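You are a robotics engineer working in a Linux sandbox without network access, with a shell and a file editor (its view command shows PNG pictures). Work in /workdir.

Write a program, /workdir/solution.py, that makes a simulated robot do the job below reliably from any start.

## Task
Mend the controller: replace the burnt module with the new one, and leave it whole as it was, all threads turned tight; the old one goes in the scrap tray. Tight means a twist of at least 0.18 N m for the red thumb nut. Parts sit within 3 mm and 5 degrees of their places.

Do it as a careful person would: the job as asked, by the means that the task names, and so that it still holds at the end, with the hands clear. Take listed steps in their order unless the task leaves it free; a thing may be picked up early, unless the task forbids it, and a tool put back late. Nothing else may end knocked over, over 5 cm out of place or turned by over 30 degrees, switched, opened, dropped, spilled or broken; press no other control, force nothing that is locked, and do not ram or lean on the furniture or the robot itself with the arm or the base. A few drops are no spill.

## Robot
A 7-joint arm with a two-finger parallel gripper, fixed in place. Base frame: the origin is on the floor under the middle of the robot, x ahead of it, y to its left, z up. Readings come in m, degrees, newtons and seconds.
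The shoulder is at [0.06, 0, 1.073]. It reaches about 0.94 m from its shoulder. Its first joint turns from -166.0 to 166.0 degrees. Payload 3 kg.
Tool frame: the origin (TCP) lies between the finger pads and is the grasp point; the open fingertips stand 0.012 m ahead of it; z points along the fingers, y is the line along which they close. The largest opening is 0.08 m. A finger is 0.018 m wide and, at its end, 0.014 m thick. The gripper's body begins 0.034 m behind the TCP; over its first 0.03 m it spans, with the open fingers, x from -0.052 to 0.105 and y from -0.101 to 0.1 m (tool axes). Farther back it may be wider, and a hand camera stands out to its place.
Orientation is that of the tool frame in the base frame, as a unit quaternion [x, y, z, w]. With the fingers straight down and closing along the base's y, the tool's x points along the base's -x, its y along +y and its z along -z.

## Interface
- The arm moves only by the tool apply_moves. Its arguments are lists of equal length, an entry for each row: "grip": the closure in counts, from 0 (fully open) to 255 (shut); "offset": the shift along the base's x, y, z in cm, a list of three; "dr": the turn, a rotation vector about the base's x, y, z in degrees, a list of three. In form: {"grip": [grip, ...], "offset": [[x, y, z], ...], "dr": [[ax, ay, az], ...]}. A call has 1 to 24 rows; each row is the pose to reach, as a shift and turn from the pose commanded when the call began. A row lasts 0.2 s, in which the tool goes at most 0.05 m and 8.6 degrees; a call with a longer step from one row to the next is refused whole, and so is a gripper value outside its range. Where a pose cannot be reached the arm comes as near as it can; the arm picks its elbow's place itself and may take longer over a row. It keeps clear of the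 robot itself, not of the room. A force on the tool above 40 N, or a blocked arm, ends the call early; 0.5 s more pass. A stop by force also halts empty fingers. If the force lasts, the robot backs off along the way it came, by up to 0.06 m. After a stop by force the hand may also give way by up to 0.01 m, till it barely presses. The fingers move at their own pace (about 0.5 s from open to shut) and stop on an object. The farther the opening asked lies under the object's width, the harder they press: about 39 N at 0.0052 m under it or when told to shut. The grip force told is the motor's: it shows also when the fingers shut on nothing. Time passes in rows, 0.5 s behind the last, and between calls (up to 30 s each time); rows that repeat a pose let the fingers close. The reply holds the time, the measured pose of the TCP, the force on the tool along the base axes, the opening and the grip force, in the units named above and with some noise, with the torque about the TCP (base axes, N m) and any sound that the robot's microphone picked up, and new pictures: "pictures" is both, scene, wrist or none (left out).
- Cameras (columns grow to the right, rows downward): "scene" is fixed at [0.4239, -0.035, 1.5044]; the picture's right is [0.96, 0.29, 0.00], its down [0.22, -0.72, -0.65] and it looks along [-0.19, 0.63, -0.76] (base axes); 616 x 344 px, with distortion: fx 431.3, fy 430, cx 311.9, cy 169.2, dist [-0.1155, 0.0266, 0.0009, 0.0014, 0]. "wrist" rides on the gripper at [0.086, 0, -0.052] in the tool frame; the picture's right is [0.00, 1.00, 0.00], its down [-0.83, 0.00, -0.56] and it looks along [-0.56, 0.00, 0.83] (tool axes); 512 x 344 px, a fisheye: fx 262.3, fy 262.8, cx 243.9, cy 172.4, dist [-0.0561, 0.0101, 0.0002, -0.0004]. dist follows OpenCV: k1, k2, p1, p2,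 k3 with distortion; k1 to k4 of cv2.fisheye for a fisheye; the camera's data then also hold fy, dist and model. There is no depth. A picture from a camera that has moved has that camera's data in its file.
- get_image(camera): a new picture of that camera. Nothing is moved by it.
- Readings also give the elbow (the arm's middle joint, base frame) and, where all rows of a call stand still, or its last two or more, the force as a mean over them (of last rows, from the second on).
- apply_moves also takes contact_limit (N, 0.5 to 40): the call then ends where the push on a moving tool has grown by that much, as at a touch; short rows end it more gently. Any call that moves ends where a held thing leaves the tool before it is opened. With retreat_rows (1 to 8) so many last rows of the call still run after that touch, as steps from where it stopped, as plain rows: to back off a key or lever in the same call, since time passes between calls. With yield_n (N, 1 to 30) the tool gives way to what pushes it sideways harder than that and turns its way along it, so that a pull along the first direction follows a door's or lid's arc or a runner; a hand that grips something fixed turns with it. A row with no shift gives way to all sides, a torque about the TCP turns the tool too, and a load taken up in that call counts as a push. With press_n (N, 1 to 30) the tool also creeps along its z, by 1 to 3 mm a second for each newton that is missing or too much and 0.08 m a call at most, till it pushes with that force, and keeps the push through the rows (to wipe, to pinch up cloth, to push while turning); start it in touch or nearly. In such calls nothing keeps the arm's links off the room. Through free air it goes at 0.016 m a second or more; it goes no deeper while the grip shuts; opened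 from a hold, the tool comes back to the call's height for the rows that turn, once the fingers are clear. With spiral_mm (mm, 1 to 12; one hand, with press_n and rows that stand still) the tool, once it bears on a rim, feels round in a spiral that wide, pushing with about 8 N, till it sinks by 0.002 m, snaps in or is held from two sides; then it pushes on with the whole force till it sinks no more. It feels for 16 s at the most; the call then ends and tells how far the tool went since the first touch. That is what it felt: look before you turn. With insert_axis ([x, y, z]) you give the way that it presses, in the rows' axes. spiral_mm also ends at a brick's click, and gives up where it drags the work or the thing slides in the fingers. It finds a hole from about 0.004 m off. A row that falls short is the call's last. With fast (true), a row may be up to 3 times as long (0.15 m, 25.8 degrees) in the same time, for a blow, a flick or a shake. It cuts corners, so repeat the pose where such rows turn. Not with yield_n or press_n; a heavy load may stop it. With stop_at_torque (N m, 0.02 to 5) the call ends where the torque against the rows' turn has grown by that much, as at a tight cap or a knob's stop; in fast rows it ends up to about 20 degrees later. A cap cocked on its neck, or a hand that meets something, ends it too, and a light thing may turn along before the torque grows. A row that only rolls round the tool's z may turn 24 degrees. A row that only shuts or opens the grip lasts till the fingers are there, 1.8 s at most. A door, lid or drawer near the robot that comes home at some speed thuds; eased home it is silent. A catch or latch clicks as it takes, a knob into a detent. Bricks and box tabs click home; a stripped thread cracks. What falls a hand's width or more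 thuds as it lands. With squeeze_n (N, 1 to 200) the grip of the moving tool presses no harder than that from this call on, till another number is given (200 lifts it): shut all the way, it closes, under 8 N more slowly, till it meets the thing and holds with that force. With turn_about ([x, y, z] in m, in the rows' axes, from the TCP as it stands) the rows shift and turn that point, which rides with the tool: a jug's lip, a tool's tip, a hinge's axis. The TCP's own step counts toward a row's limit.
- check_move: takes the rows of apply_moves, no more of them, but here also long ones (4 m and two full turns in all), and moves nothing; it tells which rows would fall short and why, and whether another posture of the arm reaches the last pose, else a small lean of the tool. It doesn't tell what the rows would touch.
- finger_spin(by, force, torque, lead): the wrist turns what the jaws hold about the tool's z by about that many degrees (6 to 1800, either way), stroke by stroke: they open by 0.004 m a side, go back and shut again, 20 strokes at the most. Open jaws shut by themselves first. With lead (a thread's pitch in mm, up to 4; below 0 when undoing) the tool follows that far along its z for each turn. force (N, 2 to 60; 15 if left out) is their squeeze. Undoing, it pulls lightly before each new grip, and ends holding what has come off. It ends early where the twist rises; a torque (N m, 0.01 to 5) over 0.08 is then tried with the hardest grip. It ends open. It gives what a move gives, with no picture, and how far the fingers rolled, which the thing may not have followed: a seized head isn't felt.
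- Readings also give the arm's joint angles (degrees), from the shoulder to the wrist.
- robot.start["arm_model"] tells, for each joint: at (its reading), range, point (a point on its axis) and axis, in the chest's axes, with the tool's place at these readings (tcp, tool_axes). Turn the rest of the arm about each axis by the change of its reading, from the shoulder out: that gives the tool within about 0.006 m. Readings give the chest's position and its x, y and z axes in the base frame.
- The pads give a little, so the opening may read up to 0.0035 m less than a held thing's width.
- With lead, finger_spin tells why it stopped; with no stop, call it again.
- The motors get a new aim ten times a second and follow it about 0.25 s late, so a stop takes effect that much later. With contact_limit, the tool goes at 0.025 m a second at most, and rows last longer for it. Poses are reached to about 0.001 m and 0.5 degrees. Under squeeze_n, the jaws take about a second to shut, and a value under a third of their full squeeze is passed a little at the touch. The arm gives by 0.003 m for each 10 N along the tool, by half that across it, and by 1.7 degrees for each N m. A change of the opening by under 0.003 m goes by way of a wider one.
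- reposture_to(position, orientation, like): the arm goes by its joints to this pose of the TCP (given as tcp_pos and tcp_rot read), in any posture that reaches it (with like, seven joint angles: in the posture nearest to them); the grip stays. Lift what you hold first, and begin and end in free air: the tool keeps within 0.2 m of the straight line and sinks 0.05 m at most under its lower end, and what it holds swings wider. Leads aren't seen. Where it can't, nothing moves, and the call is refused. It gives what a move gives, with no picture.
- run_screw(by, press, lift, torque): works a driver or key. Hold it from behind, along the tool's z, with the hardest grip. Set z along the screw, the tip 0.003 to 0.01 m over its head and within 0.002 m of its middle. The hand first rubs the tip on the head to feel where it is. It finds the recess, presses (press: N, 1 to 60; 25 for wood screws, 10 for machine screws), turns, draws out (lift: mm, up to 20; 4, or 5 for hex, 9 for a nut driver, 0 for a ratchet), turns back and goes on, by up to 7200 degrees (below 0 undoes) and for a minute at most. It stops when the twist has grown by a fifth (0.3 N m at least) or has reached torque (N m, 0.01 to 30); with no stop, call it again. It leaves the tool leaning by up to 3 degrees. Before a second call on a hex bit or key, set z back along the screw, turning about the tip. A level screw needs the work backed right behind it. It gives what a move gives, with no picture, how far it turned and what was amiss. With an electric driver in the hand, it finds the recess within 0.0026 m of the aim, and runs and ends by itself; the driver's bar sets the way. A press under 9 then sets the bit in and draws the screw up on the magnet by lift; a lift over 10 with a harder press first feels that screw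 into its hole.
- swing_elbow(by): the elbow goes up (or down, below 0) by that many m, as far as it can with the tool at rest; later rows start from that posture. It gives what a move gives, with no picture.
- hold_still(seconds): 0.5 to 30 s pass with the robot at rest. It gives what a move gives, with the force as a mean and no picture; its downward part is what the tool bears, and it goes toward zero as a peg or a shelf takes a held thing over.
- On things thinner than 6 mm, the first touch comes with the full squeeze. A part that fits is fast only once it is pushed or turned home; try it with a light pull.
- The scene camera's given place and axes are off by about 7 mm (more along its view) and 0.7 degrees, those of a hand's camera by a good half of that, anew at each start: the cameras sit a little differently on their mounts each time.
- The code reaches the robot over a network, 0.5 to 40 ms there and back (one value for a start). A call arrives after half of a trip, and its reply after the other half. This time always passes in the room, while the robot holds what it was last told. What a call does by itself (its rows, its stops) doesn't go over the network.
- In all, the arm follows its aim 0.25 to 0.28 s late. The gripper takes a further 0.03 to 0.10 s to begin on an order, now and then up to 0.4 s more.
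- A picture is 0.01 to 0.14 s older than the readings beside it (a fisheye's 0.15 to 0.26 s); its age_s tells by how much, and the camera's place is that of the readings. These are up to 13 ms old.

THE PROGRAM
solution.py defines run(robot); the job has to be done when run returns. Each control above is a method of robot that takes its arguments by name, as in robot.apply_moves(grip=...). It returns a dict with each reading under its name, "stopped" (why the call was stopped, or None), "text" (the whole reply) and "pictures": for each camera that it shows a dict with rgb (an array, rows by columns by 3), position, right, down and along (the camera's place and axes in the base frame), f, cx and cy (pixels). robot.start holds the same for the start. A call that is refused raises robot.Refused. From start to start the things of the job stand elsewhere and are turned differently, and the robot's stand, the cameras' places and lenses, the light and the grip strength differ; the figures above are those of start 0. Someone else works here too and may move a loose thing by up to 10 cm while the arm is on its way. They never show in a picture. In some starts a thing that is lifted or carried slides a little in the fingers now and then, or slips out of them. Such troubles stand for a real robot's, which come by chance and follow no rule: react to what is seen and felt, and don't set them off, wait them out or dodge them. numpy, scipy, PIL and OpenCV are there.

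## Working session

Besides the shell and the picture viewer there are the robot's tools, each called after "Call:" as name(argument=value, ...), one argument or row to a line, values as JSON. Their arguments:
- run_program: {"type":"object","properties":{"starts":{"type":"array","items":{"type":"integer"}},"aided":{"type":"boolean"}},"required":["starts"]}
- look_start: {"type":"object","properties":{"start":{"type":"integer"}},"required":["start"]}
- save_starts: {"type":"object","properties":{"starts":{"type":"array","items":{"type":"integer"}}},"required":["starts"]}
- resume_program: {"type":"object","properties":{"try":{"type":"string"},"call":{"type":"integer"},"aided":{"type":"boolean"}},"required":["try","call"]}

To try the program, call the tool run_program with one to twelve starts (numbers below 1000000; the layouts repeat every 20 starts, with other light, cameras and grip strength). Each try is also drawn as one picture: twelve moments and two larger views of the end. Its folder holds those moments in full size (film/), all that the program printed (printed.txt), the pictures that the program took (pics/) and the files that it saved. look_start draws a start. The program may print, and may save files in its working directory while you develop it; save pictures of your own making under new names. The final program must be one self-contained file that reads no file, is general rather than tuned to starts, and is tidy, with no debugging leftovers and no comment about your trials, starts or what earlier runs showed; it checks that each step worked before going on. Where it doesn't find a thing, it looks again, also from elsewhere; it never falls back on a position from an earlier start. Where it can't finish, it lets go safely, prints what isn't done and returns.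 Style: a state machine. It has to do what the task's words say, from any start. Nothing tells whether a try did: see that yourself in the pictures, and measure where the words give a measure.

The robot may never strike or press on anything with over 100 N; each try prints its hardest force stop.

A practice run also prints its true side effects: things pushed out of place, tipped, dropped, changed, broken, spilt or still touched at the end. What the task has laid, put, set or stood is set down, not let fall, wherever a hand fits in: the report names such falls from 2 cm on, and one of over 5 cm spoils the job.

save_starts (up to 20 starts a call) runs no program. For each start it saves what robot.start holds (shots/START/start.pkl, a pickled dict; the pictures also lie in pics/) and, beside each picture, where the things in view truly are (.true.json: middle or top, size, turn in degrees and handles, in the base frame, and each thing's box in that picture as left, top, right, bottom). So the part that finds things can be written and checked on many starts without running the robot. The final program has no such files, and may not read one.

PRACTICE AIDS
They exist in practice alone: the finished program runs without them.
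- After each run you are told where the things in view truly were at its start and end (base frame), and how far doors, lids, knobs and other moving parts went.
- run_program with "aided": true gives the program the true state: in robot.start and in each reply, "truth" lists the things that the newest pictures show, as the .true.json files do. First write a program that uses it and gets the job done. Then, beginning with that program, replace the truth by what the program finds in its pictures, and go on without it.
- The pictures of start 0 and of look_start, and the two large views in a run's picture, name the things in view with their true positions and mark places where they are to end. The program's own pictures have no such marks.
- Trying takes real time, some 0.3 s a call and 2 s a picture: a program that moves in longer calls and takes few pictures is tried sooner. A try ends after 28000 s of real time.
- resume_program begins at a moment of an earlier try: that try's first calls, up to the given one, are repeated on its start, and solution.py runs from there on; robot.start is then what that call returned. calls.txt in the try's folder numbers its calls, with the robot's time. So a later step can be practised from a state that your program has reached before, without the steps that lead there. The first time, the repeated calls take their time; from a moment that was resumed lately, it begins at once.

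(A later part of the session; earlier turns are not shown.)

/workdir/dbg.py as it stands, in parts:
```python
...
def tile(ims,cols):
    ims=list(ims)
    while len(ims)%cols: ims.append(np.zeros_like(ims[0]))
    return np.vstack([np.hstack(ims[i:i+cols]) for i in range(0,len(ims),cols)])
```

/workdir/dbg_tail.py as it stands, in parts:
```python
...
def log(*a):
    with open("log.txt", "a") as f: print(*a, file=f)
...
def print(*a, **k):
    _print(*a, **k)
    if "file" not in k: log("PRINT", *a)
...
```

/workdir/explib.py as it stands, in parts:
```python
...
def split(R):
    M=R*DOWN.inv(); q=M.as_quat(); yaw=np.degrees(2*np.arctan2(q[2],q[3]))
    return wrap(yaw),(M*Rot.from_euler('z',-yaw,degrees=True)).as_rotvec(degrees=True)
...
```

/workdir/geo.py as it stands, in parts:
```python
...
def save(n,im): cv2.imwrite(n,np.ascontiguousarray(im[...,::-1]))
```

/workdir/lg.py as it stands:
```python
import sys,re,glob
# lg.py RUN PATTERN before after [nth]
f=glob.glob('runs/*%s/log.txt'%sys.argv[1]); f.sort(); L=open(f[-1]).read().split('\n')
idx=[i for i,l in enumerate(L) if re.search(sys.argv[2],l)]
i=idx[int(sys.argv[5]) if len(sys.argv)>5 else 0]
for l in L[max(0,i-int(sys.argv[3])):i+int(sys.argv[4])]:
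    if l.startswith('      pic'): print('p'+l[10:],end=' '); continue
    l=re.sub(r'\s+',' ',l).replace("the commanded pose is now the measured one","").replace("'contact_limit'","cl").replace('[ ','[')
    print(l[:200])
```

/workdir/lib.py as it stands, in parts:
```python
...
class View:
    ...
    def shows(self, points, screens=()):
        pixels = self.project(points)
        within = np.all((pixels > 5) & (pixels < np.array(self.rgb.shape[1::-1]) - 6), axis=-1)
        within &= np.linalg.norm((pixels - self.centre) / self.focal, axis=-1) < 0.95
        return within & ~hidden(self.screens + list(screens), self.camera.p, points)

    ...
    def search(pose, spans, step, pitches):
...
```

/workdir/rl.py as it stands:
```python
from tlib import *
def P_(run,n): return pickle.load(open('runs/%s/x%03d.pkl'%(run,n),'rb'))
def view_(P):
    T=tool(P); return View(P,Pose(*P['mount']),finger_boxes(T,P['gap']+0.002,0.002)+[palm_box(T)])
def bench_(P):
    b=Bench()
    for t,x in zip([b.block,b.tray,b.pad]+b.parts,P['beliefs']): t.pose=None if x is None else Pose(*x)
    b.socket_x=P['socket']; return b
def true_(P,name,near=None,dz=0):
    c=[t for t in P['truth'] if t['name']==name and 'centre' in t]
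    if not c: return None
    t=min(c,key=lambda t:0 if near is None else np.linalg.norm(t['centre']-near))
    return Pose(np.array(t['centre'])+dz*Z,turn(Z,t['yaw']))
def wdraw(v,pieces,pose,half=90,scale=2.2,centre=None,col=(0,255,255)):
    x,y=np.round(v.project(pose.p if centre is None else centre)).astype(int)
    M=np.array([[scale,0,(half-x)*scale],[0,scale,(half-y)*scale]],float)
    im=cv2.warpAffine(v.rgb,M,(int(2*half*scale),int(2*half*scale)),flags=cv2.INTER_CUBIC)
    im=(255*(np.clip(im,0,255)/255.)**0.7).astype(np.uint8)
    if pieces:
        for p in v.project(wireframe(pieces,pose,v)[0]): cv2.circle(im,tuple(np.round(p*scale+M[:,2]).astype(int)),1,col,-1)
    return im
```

Call:
run_program(
  starts=[7100,7101,7102,7105,7106,7107,7108,7109,7110,7111,7113,7114],
  aided=true,
)

```text
start 7100: the program ran to its end; ended at 1171 s after 473 calls; force stops 0; side effects: none; picture: runs/017_start7100/film.png
truly, at the start (base frame, m): power module middle [0.392, 0.562, 0.799], turned -45.0 degrees; new module middle [0.276, 0.613, 0.754], turned 85.0 degrees; power module middle [0.463, 0.491, 0.799], turned -45.0 degrees; clamp bar middle [0.428, 0.527, 0.81], turned -45.0 degrees; red thumb nut middle [0.359, 0.596, 0.822], turned -45.0 degrees; red thumb nut middle [0.497, 0.457, 0.822], turned -45.0 degrees; burnt module middle [0.428, 0.527, 0.799], turned -45.0 degrees; scrap tray top [0.41, 0.353, 0.744], turned -65.0 degrees; pink foam pad middle [0.219, 0.559, 0.746], turned -42.0 degrees; scrap tray middle [0.41, 0.353, 0.752], turned -65.0 degrees; heater controller block middle [0.428, 0.527, 0.782], turned -45.0 degrees; orange lead middle [0.092, 0.715, 0.743]
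truly, at the end (base frame, m): power module middle [0.391, 0.561, 0.799], turned -45.0 degrees; new module middle [0.374, 0.679, 0.763], turned -131.0 degrees; power module middle [0.462, 0.491, 0.799], turned -45.0 degrees; clamp bar middle [0.402, 0.503, 0.805], turned -45.0 degrees; red thumb nut middle [0.334, 0.57, 0.792], turned 122.0 degrees; red thumb nut middle [0.472, 0.433, 0.792], turned 145.0 degrees; burnt module middle [0.41, 0.352, 0.758], turned -50.0 degrees; scrap tray top [0.41, 0.353, 0.744], turned -65.0 degrees; leaflet middle [0.502, 0.71, 0.873], turned -43.0 degrees; heater controller block middle [0.426, 0.526, 0.782], turned -45.0 degrees; pink foam pad middle [0.219, 0.559, 0.746], turned -42.0 degrees; orange plug middle [0.184, 0.772, 0.746], turned -45.0 degrees; orange plug middle [0.15, 0.806, 0.746], turned -45.0 degrees; orange lead middle [0.092, 0.715, 0.743]; black plug middle [0.112, 0.839, 0.746], turned -45.0 degrees; scrap tray middle [0.41, 0.353, 0.752], turned -65.0 degrees
Could not fit the new module this time: the new module is no longer where it was.
Could not fit the new module this time: the new module slipped out of the fingers.
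Could not fit the new module this time: the new module slipped out of the fingers.
Could not fit the new module this time: the new module slipped out of the fingers.
Could not find a thing this time: the new module was not found.
Could not find a thing this time: the new module was not found.
Could not find a thing this time: the new module was not found.
Not finished. The step that is due: look over the bench.

start 7101: the program ran to its end; ended at 1340 s after 466 calls; force stops 0; side effects: none; picture: runs/017_start7101/film.png
truly, at the start (base frame, m): power module middle [0.357, 0.668, 0.799], turned -45.0 degrees; new module middle [0.173, 0.744, 0.754], turned -79.0 degrees; power module middle [0.428, 0.598, 0.799], turned -45.0 degrees; clamp bar middle [0.392, 0.633, 0.81], turned -45.0 degrees; red thumb nut middle [0.323, 0.702, 0.822], turned -45.0 degrees; red thumb nut middle [0.462, 0.564, 0.822], turned -45.0 degrees; burnt module middle [0.392, 0.633, 0.799], turned -45.0 degrees; scrap tray top [0.334, 0.501, 0.744], turned 120.0 degrees; scrap tray middle [0.334, 0.501, 0.752], turned 120.0 degrees; pink foam pad middle [0.184, 0.665, 0.746], turned -42.0 degrees; heater controller block middle [0.392, 0.633, 0.782], turned -45.0 degrees
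truly, at the end (base frame, m): power module middle [0.357, 0.668, 0.799], turned -45.0 degrees; new module middle [0.392, 0.632, 0.799], turned -45.0 degrees; power module middle [0.427, 0.597, 0.799], turned -45.0 degrees; clamp bar middle [0.392, 0.632, 0.81], turned -45.0 degrees; red thumb nut middle [0.322, 0.702, 0.822], turned 101.0 degrees; red thumb nut middle [0.461, 0.563, 0.822], turned 80.0 degrees; burnt module middle [0.335, 0.499, 0.758], turned -45.0 degrees; scrap tray top [0.334, 0.501, 0.744], turned 120.0 degrees; heater controller block middle [0.392, 0.632, 0.782], turned -45.0 degrees; scrap tray middle [0.334, 0.501, 0.752], turned 120.0 degrees; pink foam pad middle [0.175, 0.656, 0.746], turned -52.0 degrees; leaflet middle [0.501, 0.805, 0.873], turned -56.0 degrees; orange plug middle [0.148, 0.878, 0.746], turned -45.0 degrees; orange lead middle [0.057, 0.821, 0.743]
Could not fit the new module this time: the new module slipped out of the fingers.
Could not fit the new module this time: the new module slipped out of the fingers.
Could not fit the new module this time: the new module slipped out of the fingers.
Done: the new module is in, both nuts are tight and the burnt module is in the tray.

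start 7102: the program ran to its end; ended at 1371 s after 473 calls; force stops 0; side effects: none; picture: runs/017_start7102/film.png
truly, at the start (base frame, m): power module middle [0.428, 0.598, 0.799], turned -45.0 degrees; new module middle [0.308, 0.678, 0.754], turned 158.0 degrees; power module middle [0.499, 0.527, 0.799], turned -45.0 degrees; clamp bar middle [0.463, 0.562, 0.81], turned -45.0 degrees; red thumb nut middle [0.394, 0.631, 0.822], turned -45.0 degrees; red thumb nut middle [0.532, 0.493, 0.822], turned -45.0 degrees; burnt module middle [0.463, 0.562, 0.799], turned -45.0 degrees; scrap tray top [0.477, 0.352, 0.744], turned -68.0 degrees; scrap tray middle [0.477, 0.352, 0.752], turned -68.0 degrees; pink foam pad middle [0.255, 0.594, 0.746], turned -42.0 degrees; heater controller block middle [0.463, 0.562, 0.782], turned -45.0 degrees
truly, at the end (base frame, m): power module middle [0.428, 0.597, 0.799], turned -45.0 degrees; new module middle [0.463, 0.562, 0.799], turned -45.0 degrees; power module middle [0.498, 0.526, 0.799], turned -45.0 degrees; clamp bar middle [0.464, 0.562, 0.81], turned -45.0 degrees; red thumb nut middle [0.394, 0.631, 0.822], turned 97.0 degrees; red thumb nut middle [0.532, 0.493, 0.822], turned -86.0 degrees; burnt module middle [0.474, 0.35, 0.758], turned -37.0 degrees; scrap tray top [0.477, 0.352, 0.744], turned -68.0 degrees; heater controller block middle [0.463, 0.562, 0.782], turned -45.0 degrees; scrap tray middle [0.477, 0.352, 0.752], turned -68.0 degrees; pink foam pad middle [0.255, 0.594, 0.746], turned -42.0 degrees; leaflet middle [0.606, 0.732, 0.873], turned -35.0 degrees; orange plug middle [0.219, 0.808, 0.746], turned -45.0 degrees; orange lead middle [0.128, 0.75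, 0.743]
Could not fit the new module this time: the new module slipped out of the fingers.
Could not fit the new module this time: the new module slipped out of the fingers.
Could not fit the new module this time: the new module slipped out of the fingers.
Done: the new module is in, both nuts are tight and the burnt module is in the tray.

start 7105: the program ran to its end; ended at 1524 s after 578 calls; force stops 0; side effects: none; picture: runs/017_start7105/film.png
truly, at the start (base frame, m): power module middle [0.322, 0.633, 0.799], turned -45.0 degrees; new module middle [0.195, 0.744, 0.754], turned -159.0 degrees; power module middle [0.392, 0.562, 0.799], turned -45.0 degrees; clamp bar middle [0.357, 0.598, 0.81], turned -45.0 degrees; red thumb nut middle [0.288, 0.667, 0.822], turned -45.0 degrees; red thumb nut middle [0.426, 0.528, 0.822], turned -45.0 degrees; burnt module middle [0.357, 0.598, 0.799], turned -45.0 degrees; scrap tray top [0.334, 0.444, 0.744], turned -53.0 degrees; pink foam pad middle [0.148, 0.629, 0.746], turned -42.0 degrees; scrap tray middle [0.334, 0.444, 0.752], turned -53.0 degrees; heater controller block middle [0.357, 0.598, 0.782], turned -45.0 degrees
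truly, at the end (base frame, m): power module middle [0.322, 0.632, 0.799], turned -46.0 degrees; new module middle [0.356, 0.596, 0.799], turned -45.0 degrees; power module middle [0.391, 0.56, 0.799], turned -46.0 degrees; clamp bar middle [0.357, 0.596, 0.81], turned -46.0 degrees; red thumb nut middle [0.288, 0.666, 0.822], turned 80.0 degrees; red thumb nut middle [0.425, 0.526, 0.822], turned 86.0 degrees; burnt module middle [0.333, 0.444, 0.758], turned -39.0 degrees; scrap tray top [0.334, 0.444, 0.744], turned -53.0 degrees; heater controller block middle [0.356, 0.596, 0.782], turned -46.0 degrees; scrap tray middle [0.334, 0.444, 0.752], turned -53.0 degrees; pink foam pad middle [0.148, 0.629, 0.746], turned -42.0 degrees; leaflet middle [0.538, 0.8, 0.873], turned -39.0 degrees; orange plug middle [0.113, 0.843, 0.746], turned -45.0 degrees; orange lead middle [0.022, 0.785, 0.743]
Could not fit the new module this time: the new module slipped out of the fingers.
Could not fit the new module this time: the new module slipped out of the fingers.
Could not fit the new module this time: the new module slipped out of the fingers.
Could not fit the new module this time: the new module slipped out of the fingers.
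Done: the new module is in, both nuts are tight and the burnt module is in the tray.

start 7106: the program ran to its end; ended at 1192 s after 362 calls; force stops 0; side effects: none; picture: runs/017_start7106/film.png
truly, at the start (base frame, m): power module middle [0.428, 0.527, 0.799], turned -45.0 degrees; new module middle [0.23, 0.594, 0.754], turned -75.0 degrees; power module middle [0.499, 0.456, 0.799], turned -45.0 degrees; clamp bar middle [0.463, 0.491, 0.81], turned -45.0 degrees; red thumb nut middle [0.394, 0.561, 0.822], turned -45.0 degrees; red thumb nut middle [0.532, 0.422, 0.822], turned -45.0 degrees; burnt module middle [0.463, 0.491, 0.799], turned -45.0 degrees; scrap tray top [0.374, 0.388, 0.744], turned -106.0 degrees; scrap tray middle [0.374, 0.388, 0.752], turned -106.0 degrees; heater controller block middle [0.463, 0.491, 0.782], turned -45.0 degrees
truly, at the end (base frame, m): power module middle [0.425, 0.527, 0.799], turned -46.0 degrees; new module middle [0.46, 0.491, 0.799], turned -46.0 degrees; power module middle [0.495, 0.455, 0.799], turned -46.0 degrees; clamp bar middle [0.459, 0.492, 0.81], turned -46.0 degrees; red thumb nut middle [0.392, 0.561, 0.822], turned 105.0 degrees; red thumb nut middle [0.529, 0.421, 0.822], turned 101.0 degrees; burnt module middle [0.371, 0.387, 0.758], turned -49.0 degrees; scrap tray top [0.374, 0.388, 0.744], turned -106.0 degrees; heater controller block middle [0.46, 0.491, 0.782], turned -46.0 degrees; scrap tray middle [0.374, 0.388, 0.752], turned -106.0 degrees; pink foam pad middle [0.221, 0.526, 0.746], turned -33.0 degrees; leaflet middle [0.607, 0.707, 0.873], turned -50.0 degrees; orange plug middle [0.219, 0.737, 0.746], turned -45.0 degrees; orange lead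 middle [0.128, 0.679, 0.743]
Could not fit the new module this time: the new module slipped out of the fingers.
Done: the new module is in, both nuts are tight and the burnt module is in the tray.

start 7107: the program ran to its end; ended at 1229 s after 378 calls; force stops 0; side effects: none; picture: runs/017_start7107/film.png
truly, at the start (base frame, m): power module middle [0.392, 0.562, 0.799], turned -45.0 degrees; new module middle [0.275, 0.637, 0.766], turned -123.0 degrees; power module middle [0.463, 0.491, 0.799], turned -45.0 degrees; clamp bar middle [0.428, 0.527, 0.81], turned -45.0 degrees; red thumb nut middle [0.359, 0.596, 0.822], turned -45.0 degrees; red thumb nut middle [0.497, 0.457, 0.822], turned -45.0 degrees; burnt module middle [0.428, 0.527, 0.799], turned -45.0 degrees; scrap tray top [0.352, 0.418, 0.744], turned 17.0 degrees
truly, at the end (base frame, m): power module middle [0.393, 0.562, 0.799], turned -45.0 degrees; new module middle [0.428, 0.527, 0.799], turned -45.0 degrees; power module middle [0.463, 0.491, 0.799], turned -45.0 degrees; clamp bar middle [0.429, 0.527, 0.81], turned -45.0 degrees; red thumb nut middle [0.359, 0.596, 0.822], turned 94.0 degrees; red thumb nut middle [0.497, 0.457, 0.822], turned 85.0 degrees; burnt module middle [0.35, 0.416, 0.758], turned -42.0 degrees; scrap tray top [0.352, 0.418, 0.744], turned 17.0 degrees; heater controller block middle [0.428, 0.527, 0.782], turned -45.0 degrees; scrap tray middle [0.352, 0.418, 0.752], turned 17.0 degrees; leaflet middle [0.558, 0.67, 0.873], turned -45.0 degrees; pink foam pad middle [0.242, 0.645, 0.746], turned -49.0 degrees; orange plug middle [0.184, 0.772, 0.746], turned -45.0 degrees; orange lead middle [0.092, 0.715, 0.743]
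Could not fit the new module this time: the new module slipped out of the fingers.
Could not fit the new module this time: the new module slipped out of the fingers.
Done: the new module is in, both nuts are tight and the burnt module is in the tray.

start 7108: the program ran to its end; ended at 1414 s after 484 calls; force stops 0; side effects: none; picture: runs/017_start7108/film.png
truly, at the start (base frame, m): power module middle [0.23, 0.725, 0.799], turned 0.0 degrees; new module middle [0.182, 0.529, 0.754], turned -155.0 degrees; power module middle [0.33, 0.725, 0.799], turned 0.0 degrees; clamp bar middle [0.28, 0.725, 0.81], turned 0.0 degrees; red thumb nut middle [0.182, 0.725, 0.822], turned 0.0 degrees; red thumb nut middle [0.378, 0.725, 0.822], turned 0.0 degrees; burnt module middle [0.28, 0.725, 0.799], turned 0.0 degrees; scrap tray top [0.332, 0.593, 0.744], turned -82.0 degrees; pink foam pad middle [0.11, 0.6, 0.746], turned 3.0 degrees; orange lead middle [-0.09, 0.621, 0.743]; black lead middle [-0.188, 0.617, 0.743]
truly, at the end (base frame, m): power module middle [0.23, 0.724, 0.799], turned -1.0 degrees; new module middle [0.28, 0.724, 0.799], turned -1.0 degrees; power module middle [0.33, 0.723, 0.799], turned -1.0 degrees; clamp bar middle [0.28, 0.723, 0.81], turned -1.0 degrees; red thumb nut middle [0.182, 0.725, 0.822], turned 137.0 degrees; red thumb nut middle [0.378, 0.722, 0.822], turned -52.0 degrees; burnt module middle [0.334, 0.591, 0.758], turned -8.0 degrees; scrap tray top [0.332, 0.593, 0.744], turned -82.0 degrees; heater controller block middle [0.28, 0.724, 0.782], turned -1.0 degrees; scrap tray middle [0.332, 0.593, 0.752], turned -82.0 degrees; pink foam pad middle [0.11, 0.6, 0.746], turned 3.0 degrees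; leaflet middle [0.294, 0.951, 0.873], turned -6.0 degrees; orange plug middle [-0.066, 0.726, 0.746], turned 0.0 degrees; orange lead middle [-0.09, 0.621, 0.743]
Could not fit the new module this time: the new module slipped out of the fingers.
Could not fit the new module this time: the new module slipped out of the fingers.
Could not fit the new module this time: the new module slipped out of the fingers.
Done: the new module is in, both nuts are tight and the burnt module is in the tray.

start 7109: the program ran to its end; ended at 1510 s after 555 calls; force stops 0; side effects: none; picture: runs/017_start7109/film.png
truly, at the start (base frame, m): power module middle [0.675, 0.42, 0.799], turned -90.0 degrees; new module middle [0.617, 0.57, 0.754], turned -149.0 degrees; power module middle [0.675, 0.32, 0.799], turned -90.0 degrees; clamp bar middle [0.675, 0.37, 0.81], turned -90.0 degrees; red thumb nut middle [0.675, 0.468, 0.822], turned -90.0 degrees; red thumb nut middle [0.675, 0.272, 0.822], turned -90.0 degrees; burnt module middle [0.675, 0.37, 0.799], turned -90.0 degrees; scrap tray top [0.531, 0.24, 0.744], turned -80.0 degrees; scrap tray middle [0.531, 0.24, 0.752], turned -80.0 degrees; heater controller block middle [0.675, 0.37, 0.782], turned -90.0 degrees; pink foam pad middle [0.55, 0.54, 0.746], turned -87.0 degrees
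truly, at the end (base frame, m): power module middle [0.673, 0.419, 0.799], turned -90.0 degrees; new module middle [0.673, 0.368, 0.799], turned -90.0 degrees; power module middle [0.672, 0.319, 0.799], turned -90.0 degrees; clamp bar middle [0.672, 0.369, 0.81], turned -90.0 degrees; red thumb nut middle [0.673, 0.467, 0.822], turned 40.0 degrees; red thumb nut middle [0.672, 0.271, 0.822], turned 39.0 degrees; burnt module middle [0.53, 0.238, 0.758], turned -95.0 degrees; scrap tray top [0.531, 0.24, 0.744], turned -80.0 degrees; heater controller block middle [0.673, 0.369, 0.782], turned -90.0 degrees; scrap tray middle [0.531, 0.24, 0.752], turned -80.0 degrees; leaflet middle [0.854, 0.398, 0.873], turned -88.0 degrees; pink foam pad middle [0.55, 0.542, 0.746], turned -87.0 degrees; orange plug middle [0.676, 0.716, 0.746], turned -90.0 degrees; orange lead middle [0.571, 0.74, 0.743]
Could not fit the new module this time: the new module slipped out of the fingers.
Could not fit the new module this time: the new module slipped out of the fingers.
Could not fit the new module this time: the new module slipped out of the fingers.
Done: the new module is in, both nuts are tight and the burnt module is in the tray.

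start 7110: the program ran to its end; ended at 1086 s after 426 calls; force stops 0; side effects: none; picture: runs/017_start7110/film.png
truly, at the start (base frame, m): power module middle [0.357, 0.598, 0.799], turned -45.0 degrees; new module middle [0.191, 0.697, 0.754], turned 106.0 degrees; power module middle [0.428, 0.527, 0.799], turned -45.0 degrees; clamp bar middle [0.392, 0.562, 0.81], turned -45.0 degrees; red thumb nut middle [0.323, 0.631, 0.822], turned -45.0 degrees; red thumb nut middle [0.462, 0.493, 0.822], turned -45.0 degrees; burnt module middle [0.392, 0.562, 0.799], turned -45.0 degrees; scrap tray top [0.405, 0.377, 0.744], turned -37.0 degrees; heater controller block middle [0.392, 0.562, 0.782], turned -45.0 degrees; scrap tray middle [0.405, 0.377, 0.752], turned -37.0 degrees; pink foam pad middle [0.184, 0.594, 0.746], turned -42.0 degrees
truly, at the end (base frame, m): power module middle [0.358, 0.598, 0.799], turned -45.0 degrees; new module middle [0.426, 0.753, 0.753], turned -89.0 degrees; power module middle [0.429, 0.527, 0.799], turned -45.0 degrees; clamp bar middle [0.381, 0.538, 0.805], turned -45.0 degrees; red thumb nut middle [0.303, 0.607, 0.792], turned 119.0 degrees; red thumb nut middle [0.447, 0.469, 0.792], turned 140.0 degrees; burnt module middle [0.407, 0.376, 0.758], turned -52.0 degrees; scrap tray top [0.406, 0.377, 0.744], turned -37.0 degrees; leaflet middle [0.564, 0.773, 0.873], turned -54.0 degrees; heater controller block middle [0.393, 0.562, 0.782], turned -45.0 degrees; pink foam pad middle [0.184, 0.594, 0.746], turned -42.0 degrees; orange plug middle [0.148, 0.808, 0.746], turned -45.0 degrees; orange plug middle [0.115, 0.841, 0.746], turned -45.0 degrees; scrap tray middle [0.406, 0.377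, 0.752], turned -37.0 degrees; orange lead middle [0.057, 0.75, 0.743]; black plug middle [0.076, 0.874, 0.746], turned -45.0 degrees
Could not fit the new module this time: the new module is no longer where it was.
Could not fit the new module this time: the new module slipped out of the fingers.
Could not fit the new module this time: the new module slipped out of the fingers.
Could not fit the new module this time: something is in the hand's way.
Could not fit the new module this time: something is in the hand's way.
Could not fit the new module this time: something is in the hand's way.
Could not fit the new module this time: something is in the hand's way.
Not finished. The step that is due: look over the bench.

start 7111: the program ran to its end; ended at 1341 s after 466 calls; force stops 0; side effects: none; picture: runs/017_start7111/film.png
truly, at the start (base frame, m): power module middle [0.357, 0.598, 0.799], turned -45.0 degrees; new module middle [0.245, 0.532, 0.754], turned -42.0 degrees; power module middle [0.428, 0.527, 0.799], turned -45.0 degrees; clamp bar middle [0.392, 0.562, 0.81], turned -45.0 degrees; red thumb nut middle [0.323, 0.631, 0.822], turned -45.0 degrees; red thumb nut middle [0.462, 0.493, 0.822], turned -45.0 degrees; burnt module middle [0.392, 0.562, 0.799], turned -45.0 degrees; scrap tray top [0.37, 0.381, 0.744], turned -62.0 degrees; pink foam pad middle [0.184, 0.594, 0.746], turned -42.0 degrees; orange lead middle [0.057, 0.75, 0.743]; scrap tray middle [0.37, 0.381, 0.752], turned -62.0 degrees; heater controller block middle [0.392, 0.562, 0.782], turned -45.0 degrees; orange plug middle [0.148, 0.808, 0.746], turned -45.0 degrees; black lead middle [-0.015, 0.817, 0.743]
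truly, at the end (base frame, m): power module middle [0.356, 0.598, 0.799], turned -45.0 degrees; new module middle [0.391, 0.562, 0.799], turned -45.0 degrees; power module middle [0.426, 0.526, 0.799], turned -45.0 degrees; clamp bar middle [0.39, 0.562, 0.81], turned -45.0 degrees; red thumb nut middle [0.322, 0.632, 0.822], turned 97.0 degrees; red thumb nut middle [0.46, 0.492, 0.822], turned 80.0 degrees; burnt module middle [0.368, 0.381, 0.758], turned -47.0 degrees; scrap tray top [0.37, 0.381, 0.744], turned -62.0 degrees; heater controller block middle [0.391, 0.562, 0.782], turned -45.0 degrees; scrap tray middle [0.37, 0.381, 0.752], turned -62.0 degrees; pink foam pad middle [0.184, 0.594, 0.746], turned -42.0 degrees; leaflet middle [0.529, 0.765, 0.873], turned -34.0 degrees; orange plug middle [0.148, 0.808, 0.746], turned -45.0 degrees; orange lead middle [0.057, 0.75, 0.743]
Could not fit the new module this time: the new module slipped out of the fingers.
Could not fit the new module this time: the new module slipped out of the fingers.
Could not fit the new module this time: something is in the hand's way.
Could not fit the new module this time: something is in the hand's way.
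Could not fit the new module this time: the new module slipped out of the fingers.
Done: the new module is in, both nuts are tight and the burnt module is in the tray.

start 7113: the program ran to its end; ended at 960 s after 359 calls; force stops 0; side effects: none; picture: runs/017_start7113/film.png
truly, at the start (base frame, m): power module middle [0.575, 0.07, 0.799], turned -90.0 degrees; new module middle [0.465, 0.265, 0.754], turned 114.0 degrees; power module middle [0.575, -0.03, 0.799], turned -90.0 degrees; clamp bar middle [0.575, 0.02, 0.81], turned -90.0 degrees; red thumb nut middle [0.575, 0.118, 0.822], turned -90.0 degrees; red thumb nut middle [0.575, -0.078, 0.822], turned -90.0 degrees; burnt module middle [0.575, 0.02, 0.799], turned -90.0 degrees; scrap tray top [0.437, -0.02, 0.744], turned -81.0 degrees; pink foam pad middle [0.45, 0.19, 0.746], turned -87.0 degrees; orange plug middle [0.576, 0.366, 0.746], turned -90.0 degrees; heater controller block middle [0.575, 0.02, 0.782], turned -90.0 degrees; orange lead middle [0.471, 0.39, 0.743]; orange plug middle [0.576, 0.414, 0.746], turned -90.0 degrees; scrap tray middle [0.437, -0.02, 0.752], turned -81.0 degrees; black plug middle [0.572, 0.464, 0.746], turned -90.0 degrees; black lead middle [0.467, 0.488, 0.743]
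truly, at the end (base frame, m): power module middle [0.574, 0.07, 0.799], turned -90.0 degrees; new module middle [0.456, 0.132, 0.759], turned 136.0 degrees; power module middle [0.574, -0.029, 0.799], turned -90.0 degrees; clamp bar middle [0.539, 0.02, 0.805], turned -90.0 degrees; red thumb nut middle [0.538, 0.116, 0.792], turned 76.0 degrees; red thumb nut middle [0.54, -0.079, 0.792], turned -79.0 degrees; burnt module middle [0.435, -0.023, 0.758], turned -95.0 degrees; scrap tray top [0.437, -0.02, 0.744], turned -81.0 degrees; scrap tray middle [0.437, -0.02, 0.752], turned -81.0 degrees; pink foam pad middle [0.449, 0.192, 0.746], turned -87.0 degrees; heater controller block middle [0.574, 0.02, 0.782], turned -90.0 degrees
Could not fit the new module this time: the new module slipped out of the fingers.
Could not fit the new module this time: the new module slipped out of the fingers.
Could not fit the new module this time: the new module slipped out of the fingers.
Could not find a thing this time: the arm stopped on its way: out of reach.
Could not find a thing this time: the arm stopped on its way: out of reach.
Could not find a thing this time: the arm stopped on its way: out of reach.
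Could not find a thing this time: the arm stopped on its way: out of reach.
Not finished. The step that is due: look over the bench.

start 7114: the program ran to its end; ended at 1558 s after 594 calls; force stops 0; side effects: none; picture: runs/017_start7114/film.png
truly, at the start (base frame, m): power module middle [0.392, 0.562, 0.799], turned -45.0 degrees; new module middle [0.267, 0.61, 0.754], turned 140.0 degrees; power module middle [0.463, 0.491, 0.799], turned -45.0 degrees; clamp bar middle [0.428, 0.527, 0.81], turned -45.0 degrees; red thumb nut middle [0.359, 0.596, 0.822], turned -45.0 degrees; red thumb nut middle [0.497, 0.457, 0.822], turned -45.0 degrees; burnt module middle [0.428, 0.527, 0.799], turned -45.0 degrees; scrap tray top [0.474, 0.324, 0.744], turned -49.0 degrees; heater controller block middle [0.428, 0.527, 0.782], turned -45.0 degrees; pink foam pad middle [0.219, 0.559, 0.746], turned -42.0 degrees; scrap tray middle [0.474, 0.324, 0.752], turned -49.0 degrees; leaflet middle [0.531, 0.695, 0.873], turned -40.0 degrees
truly, at the end (base frame, m): power module middle [0.391, 0.56, 0.799], turned -45.0 degrees; new module middle [0.427, 0.525, 0.799], turned -45.0 degrees; power module middle [0.461, 0.49, 0.799], turned -45.0 degrees; clamp bar middle [0.426, 0.525, 0.81], turned -45.0 degrees; red thumb nut middle [0.357, 0.595, 0.822], turned 105.0 degrees; red thumb nut middle [0.495, 0.455, 0.822], turned 93.0 degrees; burnt module middle [0.473, 0.322, 0.758], turned -49.0 degrees; scrap tray top [0.474, 0.324, 0.744], turned -49.0 degrees; heater controller block middle [0.426, 0.525, 0.782], turned -45.0 degrees; scrap tray middle [0.474, 0.324, 0.752], turned -49.0 degrees; pink foam pad middle [0.219,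 0.559, 0.746], turned -42.0 degrees; leaflet middle [0.531, 0.695, 0.873], turned -40.0 degrees; orange plug middle [0.184, 0.772, 0.746], turned -45.0 degrees; orange lead middle [0.092, 0.715, 0.743]
Could not fit the new module this time: the new module slipped out of the fingers.
Could not fit the new module this time: the new module slipped out of the fingers.
Could not fit the new module this time: the new module slipped out of the fingers.
Done: the new module is in, both nuts are tight and the burnt module is in the tray.
```

```bash
cd /workdir && cp -r src src_017 && for d in runs/017_*; do echo -n "${d:9} "; grep -h "wrench" $d/log.txt | tr -d '\n'; grep "finge.*'by': 1800" $d/log.txt | sed -E 's/.*\} //; s/fingers rolled: //; s/strokes: //; s/stopped.*about/STOP/' | cut -c1-24 | tr '\n' ';' ; echo; done; grep -il "crack" runs/017*/log.txt; for s in 7100 7110 7113; do echo == $s; python lg.py 017_start$s "STATE.*FIT_MODULE" 0 900 | grep -E "DROP|inspect|grasp|release|PRINT" | cut -c1-160 | head -40; done
```

```text
start7100 
start7101   wrench 0.35  wrench 0.35990.0 | 7;890.0 | 6;324.0 | 5 | STOP 0.41 N ;1010.0 | 7;900.0 | 6;319.0 | 5 | STOP 0.44 N ;
start7102   wrench 0.32  wrench 0.441000.0 | 7;900.0 | 6;337.0 | 5 | STOP 0.43 N ;1020.0 | 7;900.0 | 6;291.0 | 5 | STOP 0.40 N ;
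start7105   wrench 0.38  wrench 0.37990.0 | 7;900.0 | 6;292.0 | 5 | STOP 0.47 N ;1020.0 | 7;900.0 | 6;279.0 | 5 | STOP 0.40 N ;
start7106   wrench 0.33  wrench 0.351010.0 | 7;900.0 | 6;438.0 | 7 | STOP 0.33 N ;1030.0 | 7;900.0 | 6;266.0 | 5 | STOP 0.39 N ;
start7107   wrench 0.31  wrench 0.401010.0 | 7;900.0 | 6;325.0 | 5 | STOP 0.40 N ;1030.0 | 7;900.0 | 6;280.0 | 5 | STOP 0.42 N ;
start7108   wrench 0.31  wrench 0.341020.0 | 7;900.0 | 6;326.0 | 5 | STOP 0.47 N ;1030.0 | 7;900.0 | 6;293.0 | 6 | STOP 0.50 N ;
start7109   wrench 0.31  wrench 0.34970.0 | 6;900.0 | 6;377.0 | 6 | STOP 0.42 N ;1000.0 | 7;900.0 | 6;299.0 | 5 | STOP 0.48 N ;
start7110 
start7111   wrench 0.33  wrench 0.331000.0 | 7;900.0 | 6;339.0 | 5 | STOP 0.39 N ;1020.0 | 7;900.0 | 6;281.0 | 5 | STOP 0.40 N ;
start7113 
start7114   wrench 0.34  wrench 0.371010.0 | 7;900.0 | 6;293.0 | 5 | STOP 0.44 N ;1030.0 | 7;900.0 | 6;314.0 | 6 | STOP 0.50 N ;
== 7100
 inspect True new module at [-168.2 -43.5 -32.5] yaw 129.4 tilt 0.0 ERR [0.5 0.9 -0.2] dyaw -0.1 true tilt 0
 grasp new module Site (array([-169.3, -44.4, -16.7]), 'yaw -51 lean 14 open 0.035 room 3.1', 'skew', 0) 0.4s
PRINT Could not fit the new module this time: the new module is no longer where it was.
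 inspect False new module
 inspect True new module at [-172.2 12.9 -32.1] yaw 134.8 tilt 0.0 ERR [0.3 0.8 0.3] dyaw 0.3 true tilt 0
 inspect True new module at [-172. 12.9 -32.1] yaw 134.8 tilt 0.0 ERR [0.5 0.8 0.2] dyaw 0.2 true tilt 0
 grasp new module Site (array([-174.6, 10.3, -15.1]), 'yaw 135 lean 38 open 0.035 room 2.7', 'skew', 0) 0.5s
DROP new module [-175.3 10.3 62.8]
PRINT Could not fit the new module this time: the new module slipped out of the fingers.
 inspect True new module at [-172.8 12.5 -32. ] yaw 134.9 tilt 0.0 ERR [0.4 -0.3 0.4] dyaw 0.4 true tilt 0
 inspect True new module at [-172.8 12.6 -32.2] yaw 134.7 tilt 0.0 ERR [0.4 -0.1 0.2] dyaw 0.2 true tilt 0
 grasp new module Site (array([-175.4, 10. , -15.2]), 'yaw 135 lean 38 open 0.035 room 3.5', 'skew', 0) 0.4s
DROP new module [-162.2 10. 115.3]
PRINT Could not fit the new module this time: the new module slipped out of the fingers.
 inspect True new module at [-163.4 12. -31.9] yaw 130.2 tilt 0.0 ERR [-0.2 0.4 0.4] dyaw -0.4 true tilt 0
 inspect True new module at [-163.3 12.2 -32.2] yaw 130.1 tilt 0.0 ERR [-0. 0.7 0.1] dyaw -0.5 true tilt 0
 grasp new module Site (array([-165.8, 10. , -15.3]), 'yaw 130 lean 34 open 0.035 room 2.5', 'skew', 0) 0.6s
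DROP new module [-117.3 7.8 113. ]
PRINT Could not fit the new module this time: the new module slipped out of the fingers.
 inspect False new module
 inspect False new module
 inspect False new module
 inspect False new module
 inspect False new module
PRINT Could not find a thing this time: the new module was not found.
 inspect False new module
 inspect False new module
 inspect False new module
 inspect False new module
 inspect False new module
 inspect False new module
PRINT Could not find a thing this time: the new module was not found.
 inspect False new module
 inspect False new module
 inspect False new module
 inspect False new module
 inspect False new module
PRINT Could not find a thing this time: the new module was not found.
PRINT Not finished. The step that is due: look over the bench.
== 7110
 inspect True new module at [-237.8 -48.2 -33.1] yaw 151.3 tilt 0.0 ERR [-0. -0.4 -1.3] dyaw 0.1 true tilt 0
 grasp new module Site (array([-237.8, -48.2, -24.6]), 'yaw 151 lean 0 open 0.035 room 8.4', 'skew', 0) 0.3s
PRINT Could not fit the new module this time: the new module is no longer where it was.
 inspect False new module
 inspect True new module at [-166. -30.3 -32.2] yaw 147.3 tilt 0.0 ERR [0.1 -1. -0.3] dyaw 0.1 true tilt 0
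 inspect True new module at [-166.1 -30.2 -33. ] yaw 147.1 tilt 0.0 ERR [-0. -0.9 -1.2] dyaw -0.1 true tilt 0
 grasp new module Site (array([-167.3, -32.1, -16.5]), 'yaw 147 lean 22 open 0.035 room 4.8', 'skew', 0) 0.6s
DROP new module [-83.6 -14.7 112.6]
PRINT Could not fit the new module this time: the new module slipped out of the fingers.
 inspect False new module
 inspect True new module at [-54. 133.2 -30. ] yaw 11.8 tilt 91.8 ERR [0.5 -0.7 0.6] dyaw 23.6 true tilt 93
 inspect True new module at [-53.9 133.3 -30.1] yaw 2.9 tilt 90.9 ERR [0.6 -0.6 0.5] dyaw 14.7 true tilt 93
 grasp new module Site None 0.0s
p99  grasp new module Rest (array([-52.2, 132.6, -23.1]), 'yaw -24 lean 3 open 0.040 room 3.9', 'skew', -12) 1.7s
DROP new module [-52.1 132.4 106.8]
PRINT Could not fit the new module this time: the new module slipped out of the fingers.
 inspect False new module
 inspect True new module at [-114.2 160.5 -29.1] yaw -155.2 tilt 90.6 ERR [-0.5 0.2 1.5] dyaw -111.3 true tilt 93
 inspect True new module at [-114.4 160.2 -29.2] yaw -35.6 tilt 87.9 ERR [-0.8 -0.1 1.5] dyaw 8.2 true tilt 93
 grasp new module Site None 0.0s
p124  grasp new module Rest (array([-110. , 153.4, -19.8]), 'yaw -159 lean 46 open 0.057 room 3.2', 'skew', -24) 1.7s
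PRINT Could not fit the new module this time: something is in the hand's way.
 inspect True new module at [-114.5 160.4 -29.1] yaw -76.8 tilt 89.0 ERR [-0.8 0.3 1.6] dyaw -32.9 true tilt 93
 grasp new module Site None 0.0s
p136  grasp new module Rest (array([-110. , 153.6, -19.7]), 'yaw -158 lean 46 open 0.057 room 2.8', 'skew', -24) 1.7s
PRINT Could not fit the new module this time: something is in the hand's way.
 inspect True new module at [-114.1 160.5 -29.5] yaw -56.1 tilt 87.5 ERR [-0.5 0.4 1.2] dyaw -12.2 true tilt 93
 grasp new module Site None 0.0s
p148  grasp new module Rest (array([-109.6, 153.7, -20. ]), 'yaw -158 lean 46 open 0.057 room 2.6', 'skew', -24) 2.4s
PRINT Could not fit the new module this time: something is in the hand's way.
 inspect True new module at [-114.3 160.4 -29.3] yaw -35.5 tilt 87.8 ERR [-0.8 0.2 1.4] dyaw 8.4 true tilt 93
 grasp new module Site None 0.0s
p160  grasp new module Rest (array([-109.9, 153.5, -19.9]), 'yaw -158 lean 46 open 0.058 room 2.9', 'skew', -24) 1.8s
PRINT Could not fit the new module this time: something is in the hand's way.
PRINT Not finished. The step that is due: look over the bench.
== 7113
 inspect True new module at [-245.2 -107.8 -33.2] yaw -156.1 tilt 0.0 ERR [0.8 -0.5 -0.2] dyaw 0.2 true tilt 0
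 grasp new module Site (array([-245.2, -107.8, -24.7]), 'yaw -156 lean 0 open 0.035 room 5.5', 'skew', 0) 0.1s
DROP new module [-169.6 -74.6 89.9]
PRINT Could not fit the new module this time: the new module slipped out of the fingers.
 inspect False new module
 inspect True new module at [-172. -94.9 -20.4] yaw 126.9 tilt 0.0 ERR [1. -0.7 0.6] dyaw 0.2 true tilt 0
 inspect True new module at [-172.2 -94.9 -21. ] yaw 127.2 tilt 0.0 ERR [0.8 -0.8 0.1] dyaw 0.4 true tilt 0
 grasp new module Site (array([-172.2, -94.9, -12.5]), 'yaw -53 lean 0 open 0.035 room 8.0', 'skew', 0) 0.2s
DROP new module [-156.2 -86.6 90.3]
PRINT Could not fit the new module this time: the new module slipped out of the fingers.
 inspect True new module at [-172. -99.6 -21.2] yaw 135.5 tilt 0.0 ERR [0.8 -0.1 -0.1] dyaw -0.3 true tilt 0
 inspect True new module at [-171.5 -99.4 -20.6] yaw 136.1 tilt 0.0 ERR [1.3 0.1 0.5] dyaw 0.4 true tilt 0
 grasp new module Site (array([-171.5, -99.4, -12.1]), 'yaw -44 lean 0 open 0.035 room 8.5', 'skew', 0) 0.1s
DROP new module [-129.7 -74.5 89.5]
PRINT Could not fit the new module this time: the new module slipped out of the fingers.
 inspect False new module
 inspect False new module
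PRINT Could not find a thing this time: the arm stopped on its way: out of reach.
 inspect False new module
 inspect False new module
PRINT Could not find a thing this time: the arm stopped on its way: out of reach.
 inspect False new module
 inspect False new module
PRINT Could not find a thing this time: the arm stopped on its way: out of reach.
 inspect False new module
 inspect False new module
PRINT Could not find a thing this time: the arm stopped on its way: out of reach.
PRINT Not finished. The step that is due: look over the bench.
```

```bash
cd /workdir && python lg.py 017_start7113 "^DROP" 0 62 2 | grep -v "recognise.*\(pad\|tray\)" | cut -c1-175; cat > y1.py <<'EOF'
from rl import *
import re
def lastpics(run,pat,k):
    L=open('runs/%s/log.txt'%run).read().split('\n'); i=[j for j,l in enumerate(L) if re.search(pat,l)][k]
    return [int(l.split()[1]) for l in L[i:] if l.startswith('      pic')]
if __name__=='__main__':
    ims=[]
    for run,pat,k in (('017_start7100','^DROP',2),('017_start7110','^DROP',1),('017_start7113','^DROP',2)):
        ns=lastpics(run,pat,k)[:14]; c=[]
        for n in ns:
            P=P_(run,n); v=view_(P); t=true_(P,'new module')
            if t and v.shows(t.p[None])[0]: c.append((np.linalg.norm(v.camera.p-t.p),n,v,t)); last=[x for x in P['truth'] if x['name']=='new module']
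        c.sort(key=lambda x:x[0]); print(run,[x[1] for x in c[:4]],last)
        ims+=[wdraw(v,None,t,half=100,scale=1.7) for _,n,v,t in (c*4)[:4]]
    save('v/a.png',tile(ims,4))
EOF
python y1.py
```

```text
DROP new module [-129.7 -74.5 89.5]
 apply t=749 [-129.7 -74.5 89.5] yaw 12.1 lean 0.1 F [-0.7, 0.3, 0.2] gap 0.1/31 q7 -27 
 apply t=750 [-129.6 -74.5 89.5] yaw 12.1 lean 0.1 F [0.7, -0.5, -1.2] gap 20.2/0 q7 -27 
PRINT Could not fit the new module this time: the new module slipped out of the fingers.
STATE t=750 SURVEY_BENCH None
 apply t=753 [170. -151.6 175.1] yaw -0.0 lean 4.6 F [0.1, -0.3, 0.2] gap 20.2/0 q7 -45 
p93  apply t=755 [-0.2 -52.7 174.3] yaw -0.0 lean 4.6 F [0.9, -0.6, -0.1] gap 20.2/0 q7 -23 
p94  apply t=758 [-170.6 -151.8 174.4] yaw -0.0 lean 4.5 F [0.2, 0.2, -0.1] gap 20.2/0 q7 -9 
p95  refit 0.97 [230.3 100.3 0.2] [0.1 -0.1 0. ] 0.24
STATE t=758 FIND_THING new module
 apply t=765 [-129.6 -73.2 70.2] yaw -80.1 lean 0.4 F [0.7, 0.3, 0.0] gap 20.2/0 q7 52 
p96  apply t=768 [-128.9 -72.9 70.1] yaw -0.1 lean 0.2 F [0.4, -0.7, -0.1] gap 20.2/0 q7 -23 
p97  apply t=771 [-129. -73.4 70.2] yaw 80.0 lean 0.4 F [-0.1, -0.5, 0.1] gap 20.2/0 q7 -94 
p98  recognise -0.08 new module at [-131. -72.8 -23.5] yaw -167.8 tilt 3.5 ERR [-17.6 44.3 4.6] dyaw -33.3 true tilt 99 (3 views, 1.7s)
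 inspect False new module
 apply t=775 [170. -152.6 174.2] yaw -0.0 lean 4.5 F [-0.5, 0.1, -0.3] gap 20.2/0 q7 -54 
p99  apply t=778 [-2. -53.4 174. ] yaw -0.0 lean 4.5 F [-0.1, -0.2, 0.0] gap 20.2/0 q7 -32 
p100  apply t=780 [-171. -151.9 176.1] yaw -0.0 lean 4.5 F [0.3, -0.4, 0.5] gap 20.2/0 q7 -14 
p101  recognise -0.00 new module at [-83.2 -295.1 -48.2] yaw 124.0 tilt 89.9 ERR [28.5 -179.1 -22.2] dyaw -101.5 true tilt 99 (6 views, 1.3s)
 recognise 0.44 new module at [39.8 -328.5 -17.6] yaw 137.9 tilt 89.6 ERR [151.8 -212.8 8.4] dyaw -87.6 true tilt 99 (6 views, 1.1s)
 recognise -0.01 new module at [-17.1 -327.7 -18.8] yaw 86.9 tilt 95.3 ERR [98.4 -210.6 7. ] dyaw -138.6 true tilt 99 (6 views, 2.4s)
 recognise 0.56 new module at [-134.9 -327.2 -28.6] yaw -91.6 tilt 180.0 ERR [-21.5 -210. -4.6] dyaw 42.9 true tilt 99 (6 views, 1.6s)
 recognise 0.73 new module at [-114.9 -115.6 -23.7] yaw 47.2 tilt 97.4 ERR [-0. 0.2 2.1] dyaw -178.4 true tilt 99 (6 views, 1.5s)
 recognise 0.00 new module at [-48.7 -6.1 21.3] yaw 35.1 tilt 8.2 ERR [64.5 111.3 49.3] dyaw 169.6 true tilt 99 (6 views, 1.3s)
 apply t=793 [-114.1 -115.8 66.7] yaw -79.9 lean 0.1 F [0.1, 0.6, 0.0] gap 20.2/0 q7 48 
p102  apply t=796 [-114. -115.4 66.9] yaw -0.2 lean 0.4 F [-1.0, 0.0, 0.1] gap 20.2/0 q7 -30 
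p103  apply t=799 [-113.6 -115.7 67. ] yaw 80.0 lean 0.3 F [-0.2, 0.7, 0.1] gap 20.2/0 q7 -107 
p104  recognise 0.53 new module at [-115.3 -116.1 -23.1] yaw 44.8 tilt 96.1 ERR [-0.5 -0.4 2.7] dyaw 179.3 true tilt 99 (3 views, 2.2s)
 inspect False new module
 apply t=803 [-129.6 -287.8 63.5] yaw 14.5 lean 0.3 F [0.3, -0.2, 0.4] gap 20.2/0 q7 -29 out of reach, approached as far as the arm can: row 10 (row 10: the arm would meet the
PRINT Could not find a thing this time: the arm stopped on its way: out of reach.
STATE t=803 SURVEY_BENCH None
 apply t=807 [167.9 -155.6 174.8] yaw 0.2 lean 4.4 F [-0.3, 0.8, 0.5] gap 20.2/0 q7 -47 
p105  apply t=809 [-1.7 -51.9 174.7] yaw 0.1 lean 4.5 F [-1.0, 0.9, -0.4] gap 20.2/0 q7 -24 
p106  apply t=811 [-172.2 -153.3 175.2] yaw 0.1 lean 4.5 F [0.2, -0.2, -0.5] gap 20.2/0 q7 -9 
p107 
017_start7100 [124, 123, 114, 116] [{'name': 'new module', 'centre': [0.374, 0.679, 0.763], 'size': [0.028, 0.042, 0.028], 'yaw': -131.0, 'tilt': 99, 'foot_top_z': [0.736, 0.789]}]
017_start7110 [116, 112, 114, 106] [{'name': 'new module', 'centre': [0.426, 0.753, 0.753], 'size': [0.028, 0.042, 0.028], 'yaw': -89.0, 'tilt': 93, 'foot_top_z': [0.739, 0.768]}]
017_start7113 [97, 98, 103, 102] [{'name': 'new module', 'centre': [0.456, 0.132, 0.759], 'size': [0.028, 0.042, 0.028], 'yaw': 136.0, 'tilt': 99, 'foot_top_z': [0.736, 0.782]}]
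```

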